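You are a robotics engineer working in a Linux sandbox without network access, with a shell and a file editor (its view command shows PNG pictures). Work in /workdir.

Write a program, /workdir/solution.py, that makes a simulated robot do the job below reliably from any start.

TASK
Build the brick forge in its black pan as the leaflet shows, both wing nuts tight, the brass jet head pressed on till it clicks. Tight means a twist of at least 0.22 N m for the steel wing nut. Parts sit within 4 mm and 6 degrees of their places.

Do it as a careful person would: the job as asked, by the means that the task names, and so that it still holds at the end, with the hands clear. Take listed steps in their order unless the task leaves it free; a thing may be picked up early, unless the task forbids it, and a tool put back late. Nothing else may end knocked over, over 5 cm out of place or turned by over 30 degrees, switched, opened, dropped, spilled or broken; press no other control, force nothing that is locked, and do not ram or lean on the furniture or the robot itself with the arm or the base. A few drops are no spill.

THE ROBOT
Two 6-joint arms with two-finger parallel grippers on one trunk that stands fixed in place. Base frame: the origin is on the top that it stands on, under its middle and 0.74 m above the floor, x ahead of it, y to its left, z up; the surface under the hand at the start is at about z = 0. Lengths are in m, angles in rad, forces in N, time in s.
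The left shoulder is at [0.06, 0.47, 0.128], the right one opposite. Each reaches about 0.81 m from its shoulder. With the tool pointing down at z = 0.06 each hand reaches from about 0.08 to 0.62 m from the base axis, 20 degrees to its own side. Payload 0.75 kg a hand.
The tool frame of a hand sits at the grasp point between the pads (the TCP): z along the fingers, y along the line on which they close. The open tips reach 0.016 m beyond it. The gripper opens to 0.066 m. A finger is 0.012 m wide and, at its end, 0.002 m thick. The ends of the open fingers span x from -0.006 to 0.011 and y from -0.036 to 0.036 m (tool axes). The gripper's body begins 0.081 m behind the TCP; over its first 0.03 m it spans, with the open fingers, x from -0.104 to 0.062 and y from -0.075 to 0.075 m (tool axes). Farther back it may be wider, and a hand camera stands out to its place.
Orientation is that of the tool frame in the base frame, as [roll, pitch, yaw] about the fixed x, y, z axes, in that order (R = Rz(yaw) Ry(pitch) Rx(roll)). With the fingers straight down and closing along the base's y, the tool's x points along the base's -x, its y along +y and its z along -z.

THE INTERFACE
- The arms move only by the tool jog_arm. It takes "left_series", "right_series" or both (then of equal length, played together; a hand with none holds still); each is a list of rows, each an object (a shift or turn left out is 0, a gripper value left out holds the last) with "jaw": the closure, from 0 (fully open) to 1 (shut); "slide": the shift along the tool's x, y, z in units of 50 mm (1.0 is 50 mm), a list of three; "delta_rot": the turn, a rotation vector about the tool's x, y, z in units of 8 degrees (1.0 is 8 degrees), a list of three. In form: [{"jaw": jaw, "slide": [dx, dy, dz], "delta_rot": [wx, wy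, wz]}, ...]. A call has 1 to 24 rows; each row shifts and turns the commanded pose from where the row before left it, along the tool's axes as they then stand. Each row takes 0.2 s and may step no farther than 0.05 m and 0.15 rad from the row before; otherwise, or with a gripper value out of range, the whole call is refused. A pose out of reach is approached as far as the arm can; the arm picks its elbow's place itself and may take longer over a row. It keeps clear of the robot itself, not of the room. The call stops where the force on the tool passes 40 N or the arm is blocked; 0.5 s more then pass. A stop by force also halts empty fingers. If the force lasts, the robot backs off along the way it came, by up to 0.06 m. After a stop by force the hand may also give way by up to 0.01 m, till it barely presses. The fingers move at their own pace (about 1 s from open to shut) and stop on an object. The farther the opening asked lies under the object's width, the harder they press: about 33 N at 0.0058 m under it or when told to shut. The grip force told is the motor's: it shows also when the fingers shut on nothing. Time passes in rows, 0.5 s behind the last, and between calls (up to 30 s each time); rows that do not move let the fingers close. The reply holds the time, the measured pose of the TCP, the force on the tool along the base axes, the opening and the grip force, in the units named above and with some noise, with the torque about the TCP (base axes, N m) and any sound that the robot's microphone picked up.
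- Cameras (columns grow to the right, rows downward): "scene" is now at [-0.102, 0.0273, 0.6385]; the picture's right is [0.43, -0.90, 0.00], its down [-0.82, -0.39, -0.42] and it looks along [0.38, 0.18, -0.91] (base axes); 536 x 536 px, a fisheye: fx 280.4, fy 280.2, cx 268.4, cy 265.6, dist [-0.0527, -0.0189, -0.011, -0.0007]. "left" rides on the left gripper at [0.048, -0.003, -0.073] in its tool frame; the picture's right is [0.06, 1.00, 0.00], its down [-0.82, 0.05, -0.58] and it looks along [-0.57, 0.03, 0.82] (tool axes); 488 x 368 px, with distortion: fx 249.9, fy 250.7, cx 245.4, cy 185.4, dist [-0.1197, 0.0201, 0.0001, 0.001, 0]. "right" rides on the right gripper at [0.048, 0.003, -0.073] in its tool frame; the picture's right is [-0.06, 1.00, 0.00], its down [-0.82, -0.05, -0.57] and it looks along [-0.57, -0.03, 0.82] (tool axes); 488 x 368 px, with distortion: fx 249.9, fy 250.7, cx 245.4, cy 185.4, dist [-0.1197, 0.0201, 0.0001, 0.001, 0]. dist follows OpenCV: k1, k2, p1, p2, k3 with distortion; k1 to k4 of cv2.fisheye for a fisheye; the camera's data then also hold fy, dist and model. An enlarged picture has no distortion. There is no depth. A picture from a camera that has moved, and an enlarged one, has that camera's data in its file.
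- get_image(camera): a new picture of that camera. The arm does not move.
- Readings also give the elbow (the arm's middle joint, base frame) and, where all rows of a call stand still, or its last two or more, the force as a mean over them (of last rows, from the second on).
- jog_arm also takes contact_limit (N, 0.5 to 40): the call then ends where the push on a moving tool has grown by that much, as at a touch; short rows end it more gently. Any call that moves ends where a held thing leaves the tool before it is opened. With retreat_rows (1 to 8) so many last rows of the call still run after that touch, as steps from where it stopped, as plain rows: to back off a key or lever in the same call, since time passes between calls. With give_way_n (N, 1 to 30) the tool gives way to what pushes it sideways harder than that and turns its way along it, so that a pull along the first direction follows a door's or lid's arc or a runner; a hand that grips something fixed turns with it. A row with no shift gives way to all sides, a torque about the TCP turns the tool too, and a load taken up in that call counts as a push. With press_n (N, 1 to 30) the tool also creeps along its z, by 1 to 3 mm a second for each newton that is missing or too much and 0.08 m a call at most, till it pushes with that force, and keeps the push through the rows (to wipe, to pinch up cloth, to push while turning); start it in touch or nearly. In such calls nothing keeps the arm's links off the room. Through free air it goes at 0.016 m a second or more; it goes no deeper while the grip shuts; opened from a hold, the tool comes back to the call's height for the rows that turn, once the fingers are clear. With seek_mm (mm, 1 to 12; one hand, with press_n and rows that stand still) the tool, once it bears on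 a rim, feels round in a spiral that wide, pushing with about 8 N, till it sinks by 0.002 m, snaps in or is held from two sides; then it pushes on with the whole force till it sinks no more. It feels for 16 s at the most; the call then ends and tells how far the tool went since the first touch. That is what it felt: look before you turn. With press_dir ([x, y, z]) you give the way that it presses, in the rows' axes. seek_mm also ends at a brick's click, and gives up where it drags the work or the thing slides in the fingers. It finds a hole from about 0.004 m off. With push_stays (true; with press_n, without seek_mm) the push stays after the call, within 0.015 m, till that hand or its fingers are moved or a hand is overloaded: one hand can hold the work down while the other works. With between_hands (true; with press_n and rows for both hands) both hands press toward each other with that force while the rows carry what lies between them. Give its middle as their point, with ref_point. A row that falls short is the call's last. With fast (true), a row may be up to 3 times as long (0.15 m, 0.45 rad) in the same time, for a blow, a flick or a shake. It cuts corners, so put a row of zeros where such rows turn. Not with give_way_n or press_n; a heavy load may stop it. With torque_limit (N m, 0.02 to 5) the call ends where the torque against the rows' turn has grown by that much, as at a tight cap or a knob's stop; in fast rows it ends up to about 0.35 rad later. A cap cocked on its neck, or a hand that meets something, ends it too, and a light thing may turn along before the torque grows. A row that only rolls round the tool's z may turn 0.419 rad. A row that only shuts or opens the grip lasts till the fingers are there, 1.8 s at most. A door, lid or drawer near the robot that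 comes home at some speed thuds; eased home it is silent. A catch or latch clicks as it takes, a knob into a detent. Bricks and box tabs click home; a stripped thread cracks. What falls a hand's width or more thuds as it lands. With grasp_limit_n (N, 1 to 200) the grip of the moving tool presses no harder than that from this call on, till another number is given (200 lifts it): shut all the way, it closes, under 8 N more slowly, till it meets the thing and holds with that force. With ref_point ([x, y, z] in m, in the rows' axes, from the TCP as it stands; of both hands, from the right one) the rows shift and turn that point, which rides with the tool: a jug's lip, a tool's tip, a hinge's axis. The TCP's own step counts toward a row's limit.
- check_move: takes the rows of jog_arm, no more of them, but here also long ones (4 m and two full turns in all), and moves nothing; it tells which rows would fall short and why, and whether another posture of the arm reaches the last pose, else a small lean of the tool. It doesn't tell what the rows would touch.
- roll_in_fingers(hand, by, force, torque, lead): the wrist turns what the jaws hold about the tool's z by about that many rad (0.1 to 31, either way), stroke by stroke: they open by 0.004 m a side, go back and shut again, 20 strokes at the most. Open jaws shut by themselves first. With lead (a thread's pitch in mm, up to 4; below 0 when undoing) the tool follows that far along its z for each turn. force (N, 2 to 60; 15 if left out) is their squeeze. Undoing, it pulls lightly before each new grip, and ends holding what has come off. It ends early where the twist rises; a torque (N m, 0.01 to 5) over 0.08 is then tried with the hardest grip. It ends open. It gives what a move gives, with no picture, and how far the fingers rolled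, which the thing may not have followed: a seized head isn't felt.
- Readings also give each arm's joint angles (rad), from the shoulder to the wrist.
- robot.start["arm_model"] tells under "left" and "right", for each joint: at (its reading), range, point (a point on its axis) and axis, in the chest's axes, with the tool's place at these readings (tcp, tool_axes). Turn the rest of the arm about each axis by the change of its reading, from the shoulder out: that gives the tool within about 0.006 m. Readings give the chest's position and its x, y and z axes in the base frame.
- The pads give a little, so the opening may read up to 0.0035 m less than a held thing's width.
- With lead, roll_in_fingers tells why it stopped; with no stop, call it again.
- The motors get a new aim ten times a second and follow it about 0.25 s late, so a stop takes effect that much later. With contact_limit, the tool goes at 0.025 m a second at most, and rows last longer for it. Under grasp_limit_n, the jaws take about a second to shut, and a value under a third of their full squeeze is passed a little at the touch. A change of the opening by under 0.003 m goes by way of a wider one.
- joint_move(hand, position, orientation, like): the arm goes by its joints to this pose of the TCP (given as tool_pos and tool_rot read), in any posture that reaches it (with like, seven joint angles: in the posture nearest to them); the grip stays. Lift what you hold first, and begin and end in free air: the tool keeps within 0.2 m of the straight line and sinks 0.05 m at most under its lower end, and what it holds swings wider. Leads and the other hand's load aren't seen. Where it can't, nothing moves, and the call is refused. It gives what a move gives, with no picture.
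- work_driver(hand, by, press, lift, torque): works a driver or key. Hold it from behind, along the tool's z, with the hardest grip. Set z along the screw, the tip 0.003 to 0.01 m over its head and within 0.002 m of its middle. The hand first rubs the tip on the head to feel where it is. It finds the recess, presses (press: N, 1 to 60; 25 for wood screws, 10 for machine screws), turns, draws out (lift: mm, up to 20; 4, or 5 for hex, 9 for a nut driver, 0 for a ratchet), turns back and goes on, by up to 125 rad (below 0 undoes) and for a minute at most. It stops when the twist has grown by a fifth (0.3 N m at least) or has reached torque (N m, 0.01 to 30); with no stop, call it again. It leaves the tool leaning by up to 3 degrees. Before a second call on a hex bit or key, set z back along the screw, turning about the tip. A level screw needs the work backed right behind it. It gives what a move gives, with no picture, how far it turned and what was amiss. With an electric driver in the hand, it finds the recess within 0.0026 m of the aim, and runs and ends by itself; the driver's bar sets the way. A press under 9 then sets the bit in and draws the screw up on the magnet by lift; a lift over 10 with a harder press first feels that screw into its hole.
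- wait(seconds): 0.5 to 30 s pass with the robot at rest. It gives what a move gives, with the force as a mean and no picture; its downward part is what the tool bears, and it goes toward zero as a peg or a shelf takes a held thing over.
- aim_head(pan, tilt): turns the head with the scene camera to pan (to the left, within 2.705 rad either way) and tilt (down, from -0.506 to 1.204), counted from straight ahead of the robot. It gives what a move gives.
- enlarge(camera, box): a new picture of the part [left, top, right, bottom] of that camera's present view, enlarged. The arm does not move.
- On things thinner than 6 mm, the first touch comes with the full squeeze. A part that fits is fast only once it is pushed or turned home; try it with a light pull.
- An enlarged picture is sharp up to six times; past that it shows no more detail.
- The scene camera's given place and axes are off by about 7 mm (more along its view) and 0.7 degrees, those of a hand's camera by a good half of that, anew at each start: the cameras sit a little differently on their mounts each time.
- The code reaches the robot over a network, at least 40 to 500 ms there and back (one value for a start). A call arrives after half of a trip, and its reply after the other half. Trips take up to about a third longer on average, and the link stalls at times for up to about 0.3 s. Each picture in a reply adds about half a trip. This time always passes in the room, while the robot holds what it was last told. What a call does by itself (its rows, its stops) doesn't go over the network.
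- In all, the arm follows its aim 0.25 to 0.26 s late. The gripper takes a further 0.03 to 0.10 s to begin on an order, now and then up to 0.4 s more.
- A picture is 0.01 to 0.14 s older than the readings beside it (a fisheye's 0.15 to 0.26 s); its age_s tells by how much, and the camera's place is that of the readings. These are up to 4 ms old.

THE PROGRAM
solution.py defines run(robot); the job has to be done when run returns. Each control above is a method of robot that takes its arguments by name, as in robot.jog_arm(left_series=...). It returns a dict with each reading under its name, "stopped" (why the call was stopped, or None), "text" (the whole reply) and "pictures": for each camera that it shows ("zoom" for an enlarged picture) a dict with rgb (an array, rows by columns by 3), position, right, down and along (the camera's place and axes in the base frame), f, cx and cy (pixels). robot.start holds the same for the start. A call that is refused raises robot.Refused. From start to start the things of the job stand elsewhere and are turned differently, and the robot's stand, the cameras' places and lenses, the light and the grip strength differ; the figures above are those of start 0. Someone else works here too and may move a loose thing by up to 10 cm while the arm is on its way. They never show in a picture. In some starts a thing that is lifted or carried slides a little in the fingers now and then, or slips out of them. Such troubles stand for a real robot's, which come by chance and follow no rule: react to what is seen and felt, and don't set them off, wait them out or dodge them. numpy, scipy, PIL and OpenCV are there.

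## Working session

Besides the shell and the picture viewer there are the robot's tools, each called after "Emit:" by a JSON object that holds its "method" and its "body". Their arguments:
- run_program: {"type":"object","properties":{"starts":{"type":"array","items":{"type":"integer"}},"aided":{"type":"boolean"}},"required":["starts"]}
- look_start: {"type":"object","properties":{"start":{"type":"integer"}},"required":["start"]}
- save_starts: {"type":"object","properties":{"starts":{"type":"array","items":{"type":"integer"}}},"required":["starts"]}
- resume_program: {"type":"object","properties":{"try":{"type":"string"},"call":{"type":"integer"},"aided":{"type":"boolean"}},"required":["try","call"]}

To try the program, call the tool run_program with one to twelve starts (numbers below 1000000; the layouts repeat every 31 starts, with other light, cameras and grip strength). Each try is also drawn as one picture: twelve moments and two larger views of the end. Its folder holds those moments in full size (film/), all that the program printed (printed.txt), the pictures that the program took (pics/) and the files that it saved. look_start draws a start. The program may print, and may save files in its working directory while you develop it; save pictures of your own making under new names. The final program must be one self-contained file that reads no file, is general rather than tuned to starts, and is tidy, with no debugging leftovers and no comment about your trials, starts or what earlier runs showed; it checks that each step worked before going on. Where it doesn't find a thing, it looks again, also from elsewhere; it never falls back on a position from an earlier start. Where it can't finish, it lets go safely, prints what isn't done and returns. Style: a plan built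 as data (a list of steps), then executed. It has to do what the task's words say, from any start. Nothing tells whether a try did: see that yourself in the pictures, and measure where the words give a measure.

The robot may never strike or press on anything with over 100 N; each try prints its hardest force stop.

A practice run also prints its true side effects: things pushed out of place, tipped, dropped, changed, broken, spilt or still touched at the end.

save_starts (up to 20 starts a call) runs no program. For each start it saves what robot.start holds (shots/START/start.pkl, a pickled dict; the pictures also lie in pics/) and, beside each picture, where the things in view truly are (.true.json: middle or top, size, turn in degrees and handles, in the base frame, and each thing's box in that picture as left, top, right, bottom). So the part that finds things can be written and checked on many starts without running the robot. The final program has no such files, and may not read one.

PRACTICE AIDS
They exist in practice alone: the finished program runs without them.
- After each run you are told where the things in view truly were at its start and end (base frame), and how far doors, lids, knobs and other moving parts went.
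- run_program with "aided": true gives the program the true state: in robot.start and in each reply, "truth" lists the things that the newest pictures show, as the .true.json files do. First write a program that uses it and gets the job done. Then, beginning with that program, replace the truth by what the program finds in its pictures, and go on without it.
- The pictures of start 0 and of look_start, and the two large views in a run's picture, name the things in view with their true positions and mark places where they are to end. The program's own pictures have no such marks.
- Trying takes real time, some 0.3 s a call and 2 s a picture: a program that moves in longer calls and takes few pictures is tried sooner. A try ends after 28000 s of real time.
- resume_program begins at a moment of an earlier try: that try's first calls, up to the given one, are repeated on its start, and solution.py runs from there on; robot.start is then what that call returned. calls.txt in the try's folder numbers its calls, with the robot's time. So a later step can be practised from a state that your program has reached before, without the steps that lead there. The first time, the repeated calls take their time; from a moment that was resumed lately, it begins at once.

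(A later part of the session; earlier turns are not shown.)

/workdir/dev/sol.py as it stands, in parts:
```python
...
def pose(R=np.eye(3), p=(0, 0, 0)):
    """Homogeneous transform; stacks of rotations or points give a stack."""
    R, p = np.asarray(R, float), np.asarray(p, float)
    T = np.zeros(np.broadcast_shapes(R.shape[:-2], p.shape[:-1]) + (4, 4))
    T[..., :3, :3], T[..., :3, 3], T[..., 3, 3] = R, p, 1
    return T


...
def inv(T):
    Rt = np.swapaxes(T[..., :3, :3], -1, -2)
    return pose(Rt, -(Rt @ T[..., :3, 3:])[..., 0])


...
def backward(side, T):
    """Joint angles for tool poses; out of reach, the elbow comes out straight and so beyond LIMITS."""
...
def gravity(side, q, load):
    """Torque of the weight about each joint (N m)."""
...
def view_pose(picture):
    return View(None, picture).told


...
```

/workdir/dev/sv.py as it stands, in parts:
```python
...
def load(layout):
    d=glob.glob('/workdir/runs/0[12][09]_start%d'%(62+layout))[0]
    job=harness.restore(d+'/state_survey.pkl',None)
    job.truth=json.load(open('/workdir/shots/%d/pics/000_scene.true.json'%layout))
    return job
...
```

View /workdir/runs/059_start340/film.png

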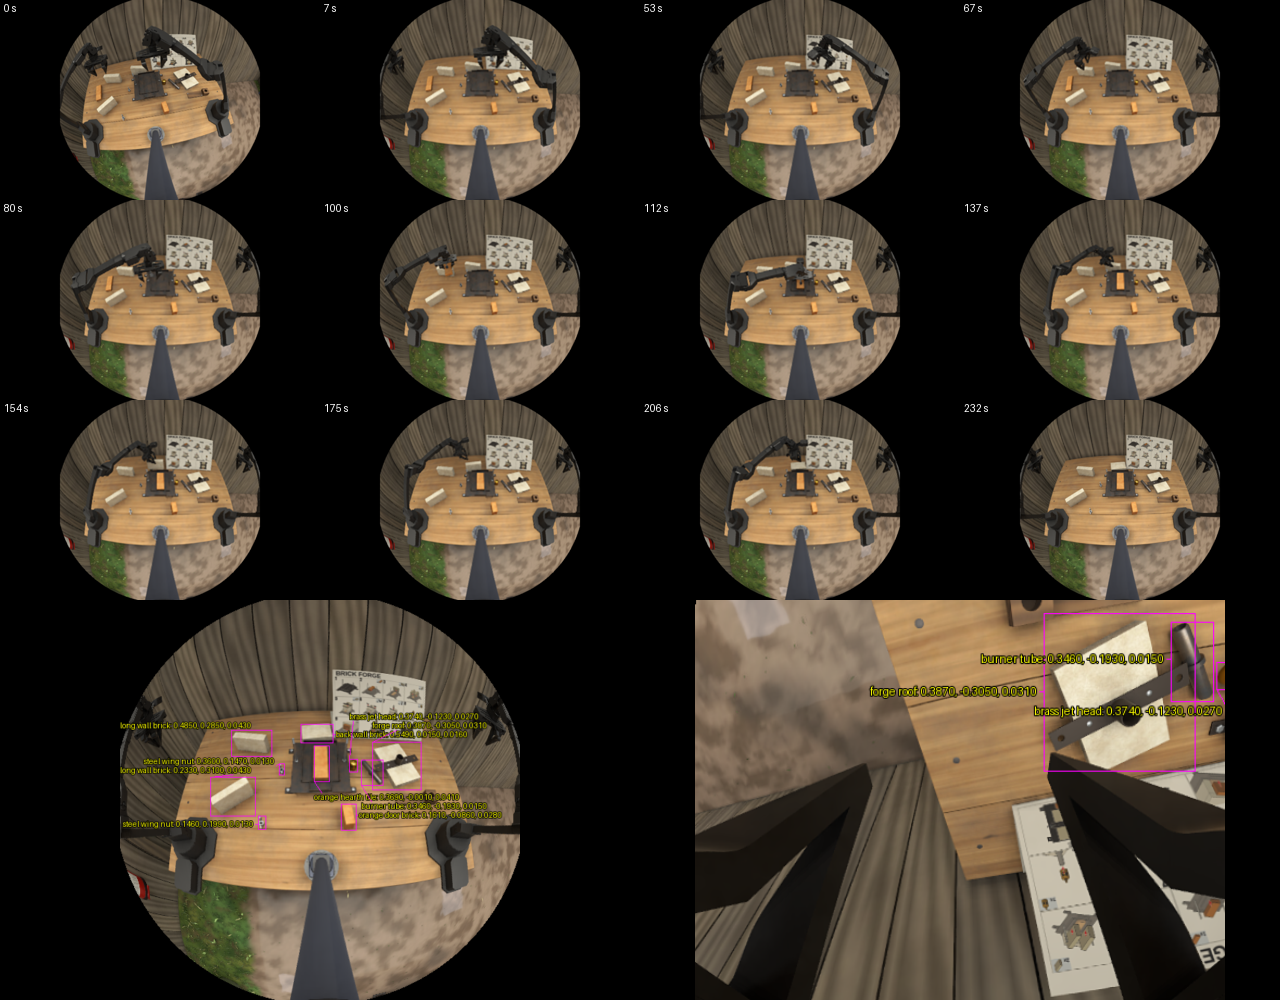

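```bash
cd /workdir; ls runs/059_start340/pics/*.png | tail -52 | xargs -n1 basename | tr '\n' ' '; cut -c1-170 runs/059_start340/calls.txt | sed -n 136,172p | tr '\n' ';'; cat dev/ps.py; cd dev; python ps.py 059_start340 91:122
```

```text
045_zoom.png 047_zoom.png 048_zoom.png 050_zoom.png 052_zoom.png 057_zoom.png 058_zoom.png 065_zoom.png 066_zoom.png 070_zoom.png 071_zoom.png 082_zoom.png 083_zoom.png 090_zoom.png 091_zoom.png 092_zoom.png 095_zoom.png 097_zoom.png 105_zoom.png 106_zoom.png 108_zoom.png 109_zoom.png 114_zoom.png 115_zoom.png 121_zoom.png 122_zoom.png 137_zoom.png 138_zoom.png 139_zoom.png 140_zoom.png 141_zoom.png 142_zoom.png 143_zoom.png 148_zoom.png 149_zoom.png 150_zoom.png 152_zoom.png 157_zoom.png 161_zoom.png 162_zoom.png 174_zoom.png 175_zoom.png 176_zoom.png 177_zoom.png 178_zoom.png 179_zoom.png 180_zoom.png 184_zoom.png 187_zoom.png 190_zoom.png 193_zoom.png 196_zoom.png 136 196.9 s jog_arm;137 198.0 s wait;138 199.4 s jog_arm;139 199.4 s enlarge;140 199.6 s enlarge;141 201.3 s jog_arm;142 202.9 s jog_arm;143 203.8 s jog_arm;144 204.8 s wait;145 205.8 s jog_arm;146 207.6 s jog_arm;147 208.6 s wait;148 209.4 s joint_move;149 214.3 s jog_arm;150 215.0 s jog_arm;151 215.1 s enlarge;152 215.3 s enlarge;153 215.4 s enlarge;154 215.5 s enlarge;155 215.6 s enlarge;156 215.7 s enlarge;157 215.8 s enlarge;158 221.2 s wait;159 222.3 s wait;160 222.4 s enlarge;161 223.8 s wait;162 224.8 s wait;163 224.9 s enlarge;164 226.3 s wait;165 227.3 s wait;166 227.4 s enlarge;167 228.7 s wait;168 229.8 s wait;169 229.9 s enlarge;170 231.2 s wait;171 232.3 s wait;172 232.4 s enlarge;import sys,glob,cv2
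sys.path.insert(0,'/workdir/dev')
import numpy as np
run=sys.argv[1]; sel=sys.argv[2:]
d=min(glob.glob('/workdir/runs/%s*'%run),key=len)
fs=sorted(glob.glob(d+'/pics/*.png'),key=lambda f:int(f.split('/')[-1].split('_')[0]))
num=lambda f:int(f.split('/')[-1].split('_')[0])
if ':' in sel[0]:
    a,b=sel[0].split(':'); fs=[f for f in fs if int(a or 0)<=num(f)<=int(b or 9999)]
else: fs=[f for f in fs if str(num(f)) in sel]
cols=min(len(fs),2 if len(fs)<=4 else 3 if len(fs)<=9 else 4 if len(fs)<=16 else 6)
w=1680//cols; h=int(w*.8)
rows=(len(fs)+cols-1)//cols
S=np.zeros((rows*h,cols*w,3),np.uint8)
for i,f in enumerate(fs):
    im=cv2.imread(f); s=min(w/im.shape[1],h/im.shape[0]); im=cv2.resize(im,None,fx=s,fy=s,interpolation=cv2.INTER_AREA)[:h,:w]
    cv2.putText(im,str(num(f)),(4,18),0,.6,(0,255,255),2)
    S[i//cols*h:i//cols*h+im.shape[0],i%cols*w:i%cols*w+im.shape[1]]=im
cv2.imwrite('/tmp/a.png',S); print(len(fs))
12
```

View /tmp/a.png

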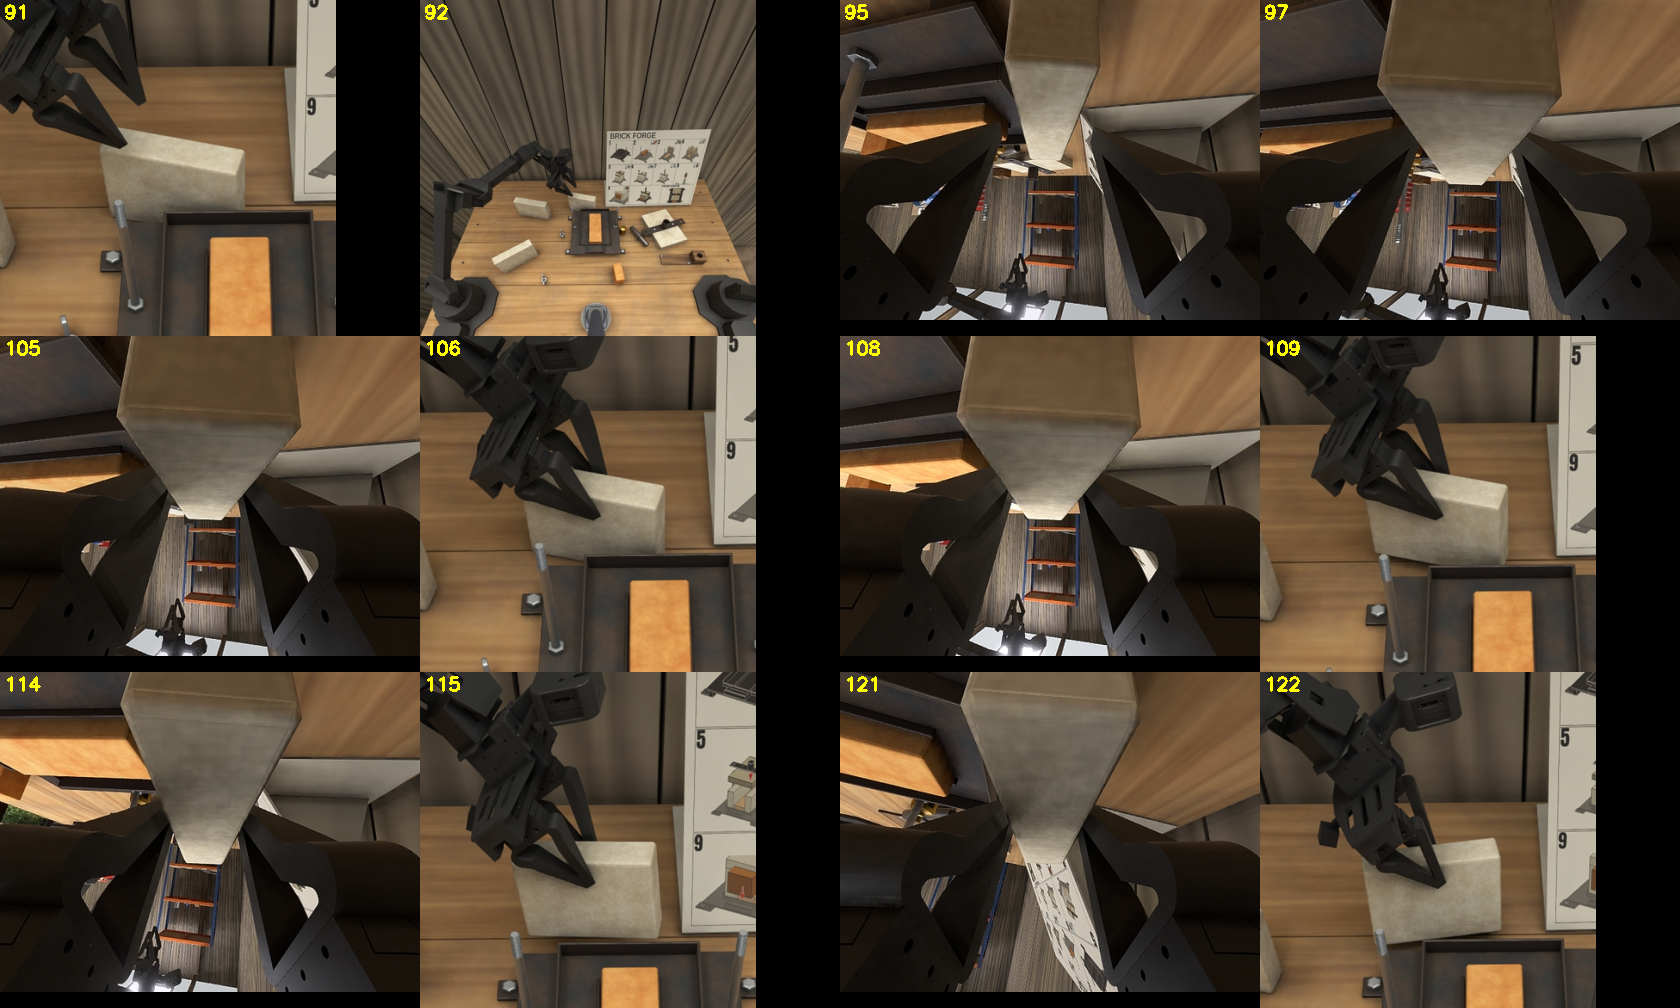

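```bash
cd /workdir/dev; cat > tl.py <<'EOF'
import sys,glob,json; sys.path.insert(0,'/workdir/dev')
from sol import *
import sol
np.set_printoptions(precision=3,suppress=True)
d=min(glob.glob('/workdir/runs/%s*'%sys.argv[1]),key=len); side=sys.argv[2]; a,b=map(int,sys.argv[3].split(':')); load=float(sys.argv[4])
def vp(f): return view_pose(json.load(open(f)))
s=1 if side=='left' else -1
M=pose(np.array([[0.06*s,1,0],[-0.82,0.05*s,-0.58],[-0.57,0.03*s,0.82]]).T,(0.048,-0.003*s,-0.073)); U,_,V=np.linalg.svd(M[:3,:3]); M[:3,:3]=U@V
for f in sorted(glob.glob(d+'/pics/*zoom.json'),key=lambda f:int(f.split('/')[-1].split('_')[0])):
    n=int(f.split('/')[-1].split('_')[0])
    if a<=n<=b:
        C=vp(f)
        if C[2,3]>0.55: continue
        T=C@inv(M); q=backward(side,T)
        print(n,T[:3,3],'z',T[:3,2],'q',q,'grav %.2f'%gravity(side,q,load)[1])
EOF
python tl.py 059_start340 left 88:170 0.3; cat ../src/p5_route.py
```

```text
# ---------------------------------------------------------------- clearance and routes

DOWN = turn(Y, np.pi)
MARGINS = 0.032, 0.022, 0.015, 0.01     # a route keeps the widest of these that the arm's reach allows


def tool_pose(p, yaw=0.0, lean=0.0):
    """Fingers down and closing across the heading yaw; a lean above zero points them along that heading."""
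    return pose(p=p) @ turn(Z, yaw) @ turn(Y, -lean) @ DOWN


def within_reach(side, Ts):
    q = backward(side, Ts)
    return ((q > LIMITS[0]) & (q < LIMITS[1])).all(-1)


def over_table(Ts, opening, slack=0.001):
    fingers, palm = (Ts[:, 2, :3] @ points.T + Ts[:, 2, 3:] for points in (finger_points(opening), PALM_SKIN))
    return (fingers.min(1) > -slack) & (palm.min(1) > 0.01)


def eased(side, Ts):
    """The tool poses, where need be leaned away from the shoulder by the least angle that brings them within reach."""
    outward = unit((Ts[..., :3, 3] - SHOULDERS[side]) * (1, 1, 0))
    result, due = Ts, ~within_reach(side, Ts)
    for lean in np.arange(1, 9) * 1.5 * DEG if due.any() else ():
        leaned = pose(rot(lean * np.cross(outward, Z)) @ Ts[..., :3, :3], Ts[..., :3, 3])
        helps = due & within_reach(side, leaned)
        result, due = np.where(helps[..., None, None], leaned, result), due & ~helps
    return result


def line(A, B, step=0.02, swing=0.1):
    """Poses from A (left out) straight to B."""
    shift_by, turn_by = B[:3, 3] - A[:3, 3], rotvec(B[:3, :3] @ A[:3, :3].T)
    count = int(max(np.linalg.norm(shift_by) / step, np.linalg.norm(turn_by) / swing)) + 1
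    u = np.arange(1, count + 1)[:, None] / count
    return pose(rot(u * turn_by) @ A[:3, :3], A[:3, 3] + u * shift_by)


def clearance(Ts, points, obstacles, horizon=0.03):
    """For each pose, the least gap between the points carried with it and the obstacles."""
    gaps, middle = np.full((len(Ts), len(points)), horizon), points.mean(0)
    reach = np.linalg.norm(points - middle, axis=1).max() + horizon
    for T, solids in obstacles:
        local = inv(T) @ Ts
        low = np.min([solid.middle - solid.half for solid in solids], 0)[:, None] - horizon
        high = np.max([solid.middle + solid.half for solid in solids], 0)[:, None] + horizon
        centres = (local[:, :3, :3] @ middle + local[:, :3, 3]).T
        near = np.flatnonzero(np.linalg.norm(centres - centres.clip(low, high), axis=0) < reach)
        cloud = local[near, :3, :3] @ points.T + local[near, :3, 3:]
        i, j = np.nonzero(((cloud > low) & (cloud < high)).all(1))
        cloud = np.ascontiguousarray(cloud[i, :, j].T)
        for solid in solids if len(i) else ():
            k = np.flatnonzero((np.abs(cloud - solid.middle[:, None]) < solid.half[:, None] + horizon).all(0))
            gaps[near[i[k]], j[k]] = np.minimum(gaps[near[i[k]], j[k]], solid.gap(cloud[:, k]))
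    return gaps.min(1)


class Terrain:
    """Height of what stands on the table, widened by a margin."""

    CELL, CORNER, CELLS = 0.003, np.array([-0.3, -0.81]), (400, 540)

    def __init__(self, obstacles, margin):
        heights = np.zeros(self.CELLS, np.float32)
        for T, solids in obstacles:
            for solid in solids:
                cells = self.cells(apply(T, solid.edges[:2].reshape(-1, 3)))
                i, j = np.mgrid[tuple(slice(a, b + 1) for a, b in zip(cells.min(0), cells.max(0)))].reshape(2, -1)
                planes = solid.planes @ inv(T)
                upward = np.where(np.abs(planes[:, 2]) < 1e-6, 1e-6, planes[:, 2])
                levels = (0.002 - (np.c_[i, j] * self.CELL + self.CORNER) @ planes[:, :2].T - planes[:, 3]) / upward
                top, bottom = levels[:, upward > 0].min(1), levels[:, upward < 0].max(1)
                heights[i, j] = np.maximum(heights[i, j], np.where(top > bottom, top - 0.002, 0))
        width = 2 * round(margin / self.CELL) + 1
        self.heights = cv2.dilate(heights, cv2.getStructuringElement(cv2.MORPH_ELLIPSE, (width, width)))

    def cells(self, points):
        return np.rint((points[..., :2] - self.CORNER) / self.CELL).astype(int).clip(0, np.array(self.CELLS) - 1)

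    def headroom(self, Ts, points):
        """For each pose, how far the points carried with it could sink before they touch."""
        cloud = apply(Ts, points)
        cells = self.cells(cloud)
        return (cloud[..., 2] - self.heights[cells[..., 0], cells[..., 1]]).min(-1)


def to_polar(side, T):
    """The wrist's bearing, distance and height from the shoulder; the tool's yaw from that bearing, its lean and roll."""
    x, y, z = T[:3, 3] - HAND * T[:3, 2] - SHOULDERS[side]
    yaw, pitch, roll = Rotation.from_matrix((T @ DOWN)[:3, :3]).as_euler('ZYX')
    return np.array([np.arctan2(y, x), np.hypot(x, y), z, wrap(yaw - np.arctan2(y, x)), pitch, roll])


def from_polar(side, v):
    bearing, distance, z, yaw, pitch, roll = v.T
    wrist = SHOULDERS[side] + np.c_[distance * np.cos(bearing), distance * np.sin(bearing), z]
    return pose(Rotation.from_euler('ZYX', np.c_[yaw + bearing, pitch, roll]).as_matrix(), wrist) @ DOWN @ shift(z=HAND)


def routes(side, A, B, points, terrain, margin, cruise=0.0, detours=60):
    """Yields ever better routes that lead the points from A to B over the terrain: three legs of tool poses each.

    The legs go up, across and down.  The way across is the direct one or a detour, and height costs extra.
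    It keeps the points at least at the height cruise where the arm can reach that high.
    With the least margin, the tool may also lean on the way to stay within reach.
    """
    a, b = to_polar(side, A), to_polar(side, B)
    scale, random, best = np.array([0.45, 1, 0, 0.12, 0.25, 0.25]), np.random.default_rng(0), np.inf
    for attempt in range(detours + 1):
        share = np.sort(random.uniform(0.1, 0.9, (attempt and 1 + attempt % 2, 1)), 0)
        vias = a + share * (b - a)
        vias[:, :2] += random.normal(0, (0.15, 0.07), (len(vias), 2))
        vias[:, 3] += random.normal(0, 0.3, len(vias)) * (b[3] - a[3])
        corners = [a, *vias, b]
        v = np.vstack([a] + [np.linspace(p, q, int(np.linalg.norm((q - p) * scale) / 0.012) + 2)[1:]
                             for p, q in zip(corners, corners[1:])])
        if len(v) > best or v[:, 1].min() < 0.12:
            continue
        v[:, 2] = 0
        Ts = from_polar(side, v)
        ground = -apply(Ts, points)[..., 2].min(1)
        ceiling = np.sqrt(np.maximum(0.597 ** 2 - v[:, 1] ** 2, 0))
        need = np.maximum(margin - terrain.headroom(Ts, points), np.minimum(ground + cruise, ceiling))
        need[[0, -1]] = np.maximum(need[[0, -1]], (a[2], b[2]))
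        steps = np.arange(len(v))
        v[:, 2] = (need - 0.012 * np.maximum(np.abs(steps[:, None] - steps) - 1, 0)).max(1)
        hull = np.minimum(np.maximum.accumulate(v[:, 2]), np.maximum.accumulate(v[::-1, 2])[::-1])
        v[:, 2] = np.maximum(need, np.minimum(hull, ceiling))
        Ts = from_polar(side, v)
        cost = len(v) + (0 if cruise else np.sum(v[:, 2] - ground) / 0.05)
        if margin == MARGINS[-1] and cost < best and not within_reach(side, Ts).all():
            Ts = eased(side, Ts)
            cost += 100 if terrain.headroom(Ts, points).min() > margin / 2 else np.inf
        if cost < best and within_reach(side, Ts).all() and np.abs(np.diff(backward(side, Ts), axis=0)).max() < 1:
            best = cost
            yield [line(A, Ts[0]), Ts[1:], line(Ts[-1], B)]

Traceback (most recent call last):
  File "/workdir/dev/tl.py", line 12, in <module>
    C=vp(f)
  File "/workdir/dev/tl.py", line 6, in vp
    def vp(f): return view_pose(json.load(open(f)))
                      ~~~~~~~~~^^^^^^^^^^^^^^^^^^^^
  File "/workdir/dev/sol.py", line 663, in view_pose
    return View(None, picture).told
           ~~~~^^^^^^^^^^^^^^^
  File "/workdir/dev/sol.py", line 333, in __init__
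    self.camera, self.rgb = camera, np.asarray(picture['rgb'])
                                               ~~~~~~~^^^^^^^
KeyError: 'rgb'
```

```bash
cd /workdir/dev; cat ../runs/059_start340/pics/105_zoom.json | tr -d ' \n' | cut -c1-400; echo; sed -i 's/return view_pose(json.load(open(f)))/return view_pose(dict(json.load(open(f)),rgb=np.zeros((4,4,3),np.uint8)))/' tl.py; python tl.py 059_start340 left 88:170 0.3; python ps.py 059_start340 148:175
```

```text
{"position":[0.5427,0.14,0.1007],"right":[0.9811,-0.1799,-0.0711],"down":[0.0235,-0.2542,0.9669],"along":[-0.1919,-0.9503,-0.2451],"f":208.9,"cx":246.7,"cy":187.7,"age_s":0.09}

90 [0.526 0.097 0.118] z [-0.166 -0.632 -0.757] q [-0.459  0.803  0.848 -0.71   1.379  1.424] grav 10.20
95 [0.521 0.08  0.102] z [-0.163 -0.634 -0.756] q [-0.489  0.826  0.857 -0.715  1.331  1.42 ] grav 10.31
97 [0.516 0.058 0.076] z [-0.169 -0.633 -0.755] q [-0.528  0.883  0.837 -0.72   1.283  1.423] grav 10.51
105 [0.526 0.058 0.077] z [-0.169 -0.633 -0.756] q [-0.52   0.938  0.731 -0.71   1.328  1.39 ] grav 10.70
108 [0.527 0.058 0.09 ] z [-0.173 -0.634 -0.754] q [-0.517  0.937  0.69  -0.708  1.364  1.365] grav 10.70
114 [0.512 0.038 0.116] z [-0.148 -0.62  -0.771] q [-0.57   0.895  0.671 -0.662  1.364  1.144] grav 10.64
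121 [0.532 0.055 0.093] z [-0.017 -0.559 -0.829] q [-0.567  0.85   0.796 -0.538  1.217  0.874] grav 10.57
148 [0.521 0.084 0.124] z [ 0.07  -0.44  -0.895] q [-0.588  0.69   0.941 -0.358  1.208  0.86 ] grav 9.96
152 [0.52  0.069 0.108] z [ 0.067 -0.446 -0.892] q [-0.61   0.735  0.917 -0.362  1.179  0.848] grav 10.16
157 [0.522 0.053 0.073] z [ 0.065 -0.438 -0.896] q [-0.633  0.817  0.88  -0.355  1.136  0.84 ] grav 10.46
161 [0.524 0.052 0.091] z [ 0.075 -0.444 -0.893] q [-0.632  0.802  0.847 -0.348  1.168  0.813] grav 10.44
9
```

View /tmp/a.png

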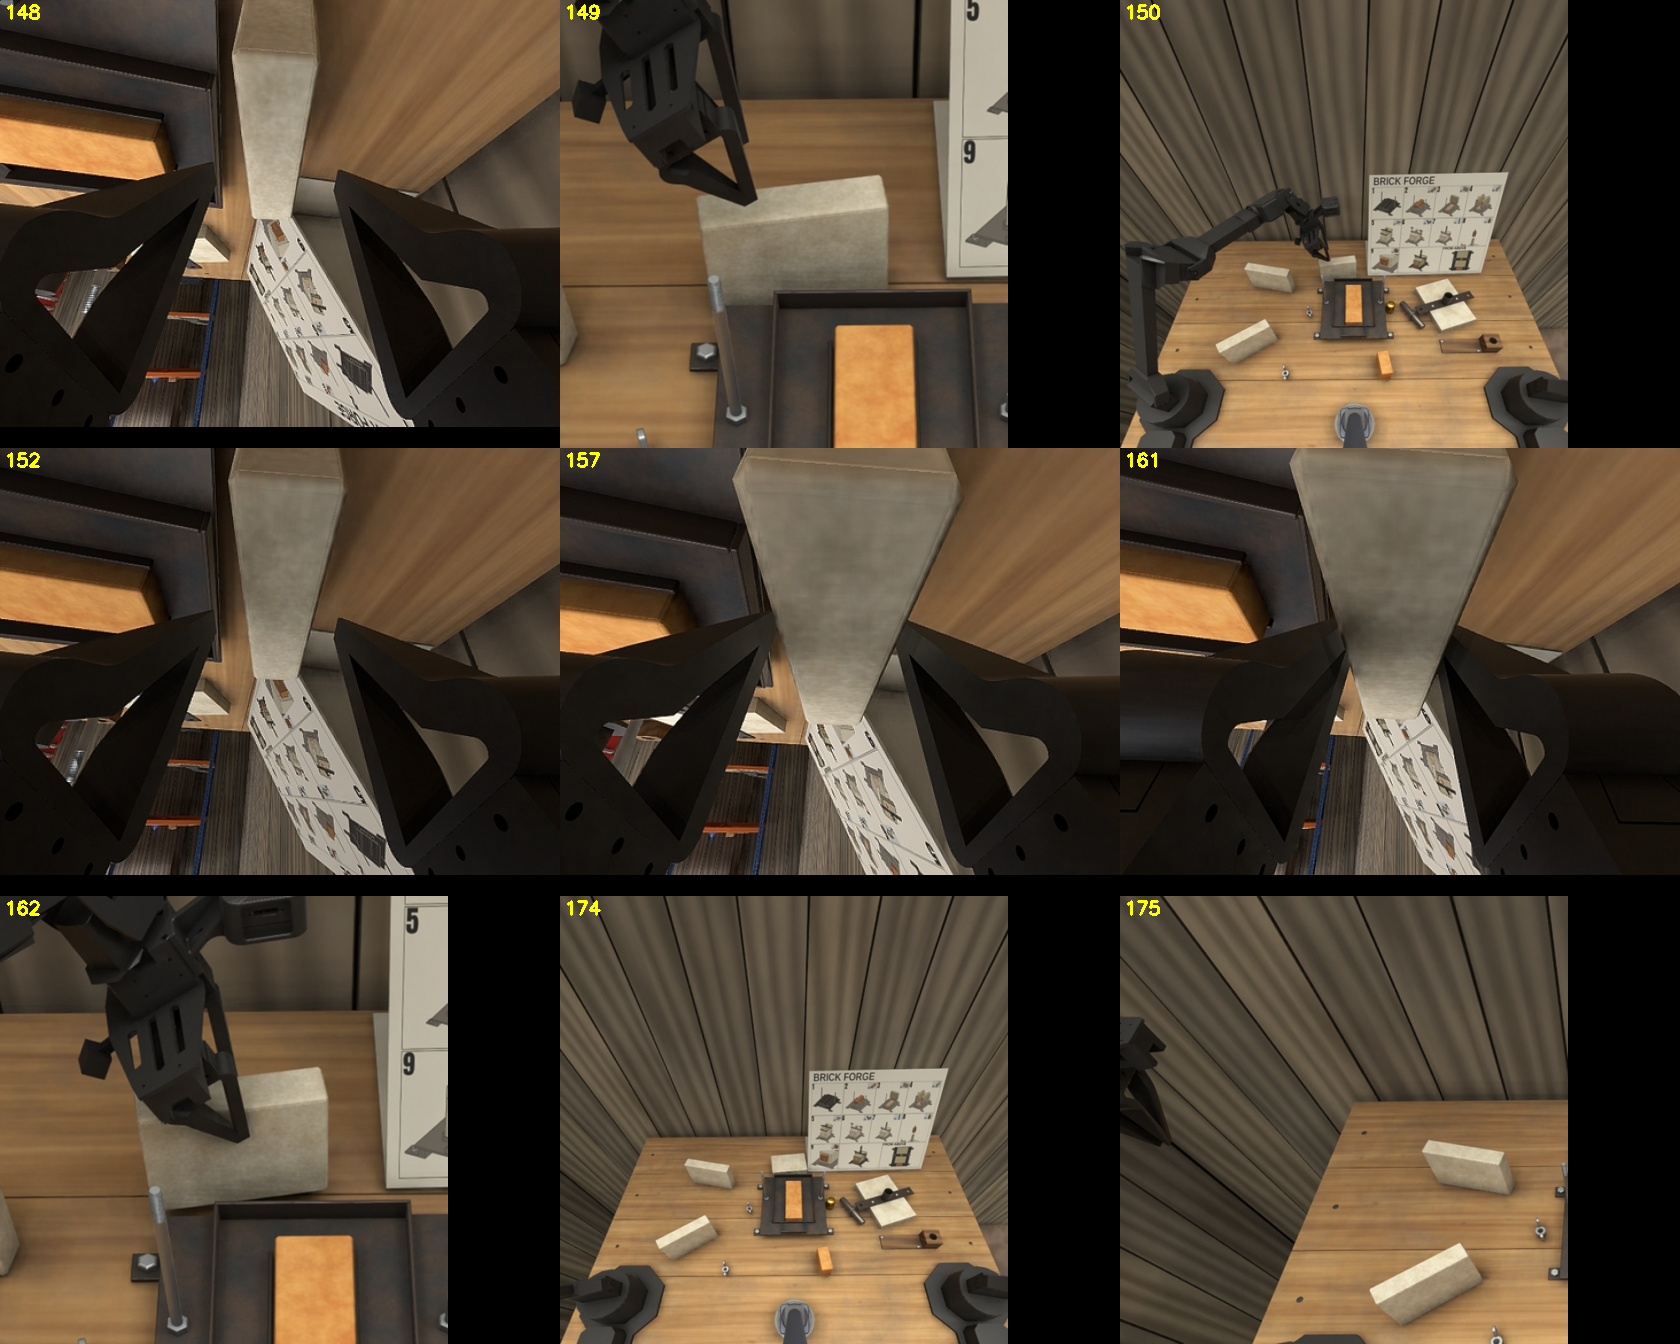

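```bash
cd /workdir/dev; ls -t t*.py | head -5; cat $(ls -t t[0-9]*.py | head -1); grep -n "^def \|^class " harness.py; grep -n "SHED\|TRUNK\|HOLDER" ../src/p1_shapes.py ../src/p4_world.py; grep -n "def part_solids" -A14 ../src/p4_world.py; sed -n 186,215p ../src/p1_shapes.py; ls ../runs/059_start338/pics/*.png | tail -3; python ps.py 059_start338 $(ls ../runs/059_start338/pics/*.png | xargs -n1 basename | cut -d_ -f1 | sort -n | tail -1) 16
```

```text
tl.py
t50.py
t49.py
t48.py
t47.py
from harness import *
job,view,names=snap('049_start309',93); w=job.world; side='left'
job.study(view,names)
recs_,moves=pickle.load(open(rundir('049_start309')+'/recs.pkl','rb'))
pts=job.carried_points(side); obs=job.obstacles(['back wall'])
print('start clearance',clearance(w.tool(side)[None],pts,obs), 'low',apply(w.tool(side),pts)[:,2].min())
for room in MARGINS:
    print(room,'headroom',Terrain(obs,0.8*room).headroom(w.tool(side),pts))
for m in moves:
    if m['n'] in (94,95):
        job.arms[side].q=m['aim']; T=w.tool(side); print(m['n'],m['rows'],T[:3,3].round(3),'low',apply(T,pts)[:,2].min().round(3),clearance(T[None],pts,obs))
k=[r for r in recs_ if r[0]==95][0][2]['left_series']; T=forward(side,[m for m in moves if m['n']==94][0]['aim'])[-1]
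for row in k:
    T=T@twist(np.r_[np.array(row['slide'])*.05,np.array(row['delta_rot'])*8*DEG]); job.arms[side].q=backward(side,T); U=w.tool(side)
    print(U[:3,3].round(3),'low',apply(U,pts)[:,2].min().round(3),clearance(U[None],pts,obs).round(4),Terrain(obs,0.8*MARGINS[-1]).headroom(U,pts).round(3))
5:class Log:
7:def log(*a):
11:class Wrap:
25:def patch(save=True):
42:def snapshot(job,view,names):
46:def snap(run,n):
48:def checkpoint(job,tag):
51:def attach(job,r):
54:def restore(path,r):
56:def guarded(f):
64:def aided_start(robot):
69:def full(resume=None,stop=None):
101:def vs_truth(job,name):
109:def rundir(run): return min(glob.glob('/workdir/runs/%s*'%run),key=len)
110:def recs(run):
113:def pic(run,n):
../src/p1_shapes.py:143:HOLDER = [box((-0.176, -0.129), (-0.441, -0.271), (0, 0.006), 'plank'), box((-0.176, -0.129), (-0.441, -0.392), (0.006, 0.04), 'iron')]
../src/p1_shapes.py:144:SHED = [box((0.36, 0.4), (-0.7, 0.7), (0, 1))]
../src/p1_shapes.py:145:TRUNK = [cylinder(0.06, 0, 0.03, sides=8), Solid(slices((0, (-0.03, 0.035), (-0.03, 0.03)), (0.4, (-0.14, -0.08), (-0.03, 0.03))))]
../src/p1_shapes.py:146:TRUNK += [cylinder(r, 0, top, at=p[:2], sides=8) for p in SHOULDERS.values() for r, top in ((0.115, 0.025), (0.075, 0.16))]
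../src/p1_shapes.py:147:TRUNK += [box((x - 0.21, x), (y - 0.06, y + 0.06), (0, 0.085)) for x, y, _ in SHOULDERS.values()]
../src/p4_world.py:153:        fixtures = [(np.eye(4), TRUNK)] + ([(self.at('pan'), HOLDER)] if 'pan' in self.poses else [])
151:    def part_solids(self, but=()):
152-        """All that stands on the table, but for the parts named."""
153-        fixtures = [(np.eye(4), TRUNK)] + ([(self.at('pan'), HOLDER)] if 'pan' in self.poses else [])
154-        return fixtures + [(self.at(name), SHAPES[PARTS[name]]) for name in self.poses if name not in but]
155-
156-    def scene(self, camera, but=()):
157-        return ([(self.poses.get('pan', shift(x=0.38)), TABLE)] + self.part_solids(but)
158-                + [group for side in self.arms for group in self.arm_solids(side, camera)])
159-
160-    def picture(self, camera, frame):
161-        view = View(camera, self.robot.enlarge(camera=camera, box=[int(round(v)) for v in frame])['pictures']['zoom'])
162-        if camera == 'scene':
163-            self.head = view.told
164-        view.T = self.at(camera)
165-        return view


def lying(kind, R):
    """Pose of a part that is turned by R and lies on the table with its middle over the origin."""
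    points = apply(R, SKINS[kind])
    return pose(p=-np.r_[(points.max(0) + points.min(0))[:2] / 2, points[:, 2].min()]) @ R


# The ways in which a part may rest on the table; the first is upright.
ON_END, ON_SIDE = turn(Y, np.pi / 2), turn(X, np.pi / 2)
FALLS = dict(back=[ON_SIDE], wall=[ON_SIDE], door=[ON_END, ON_SIDE], tube=[ON_END], jet=[ON_END],
             nut=[turn(Y, pitch * DEG) @ turn(Z, roll * DEG) for pitch, roll in ((90, 74), (90, 106), (121, 90))])
WALLS = {'back', 'wall'}        # they look alike and, lying flat, are too wide for the fingers
RESTS = {kind: [np.eye(4)] + [lying(kind, R) for R in FALLS.get(kind, [])] for kind in SHAPES}
# Further ways in which a part may lie after a fall: its tilts about its x and about its y (degrees).
ASKEW = {kind: [lying(kind, turn(axis, angle * DEG)) for axis, angles in zip((X, Y), tilts) for angle in angles]
         for kind, tilts in dict(tile=((30,), (15,)), back=((25, 55), (15,)), wall=((25, 55), (15,)), roof=((15,), (15,)),
                                 door=((25, 60), (25, 60)), tube=((), (70, 110)), jet=(), nut=()).items()}


def attitude(kind, T):
    """The number of the rest that a part at T is nearest to."""
    return int(np.argmax([rest[2, :3] @ T[2, :3] for rest in RESTS[kind]]))


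def ground(kind, T):
    """The frame under the middle of a part at T that is level if the part lies in one of its rests."""
    return T @ inv(RESTS[kind][attitude(kind, T)])


../runs/059_start338/pics/790_zoom.png
../runs/059_start338/pics/793_zoom.png
../runs/059_start338/pics/796_zoom.png
1
```

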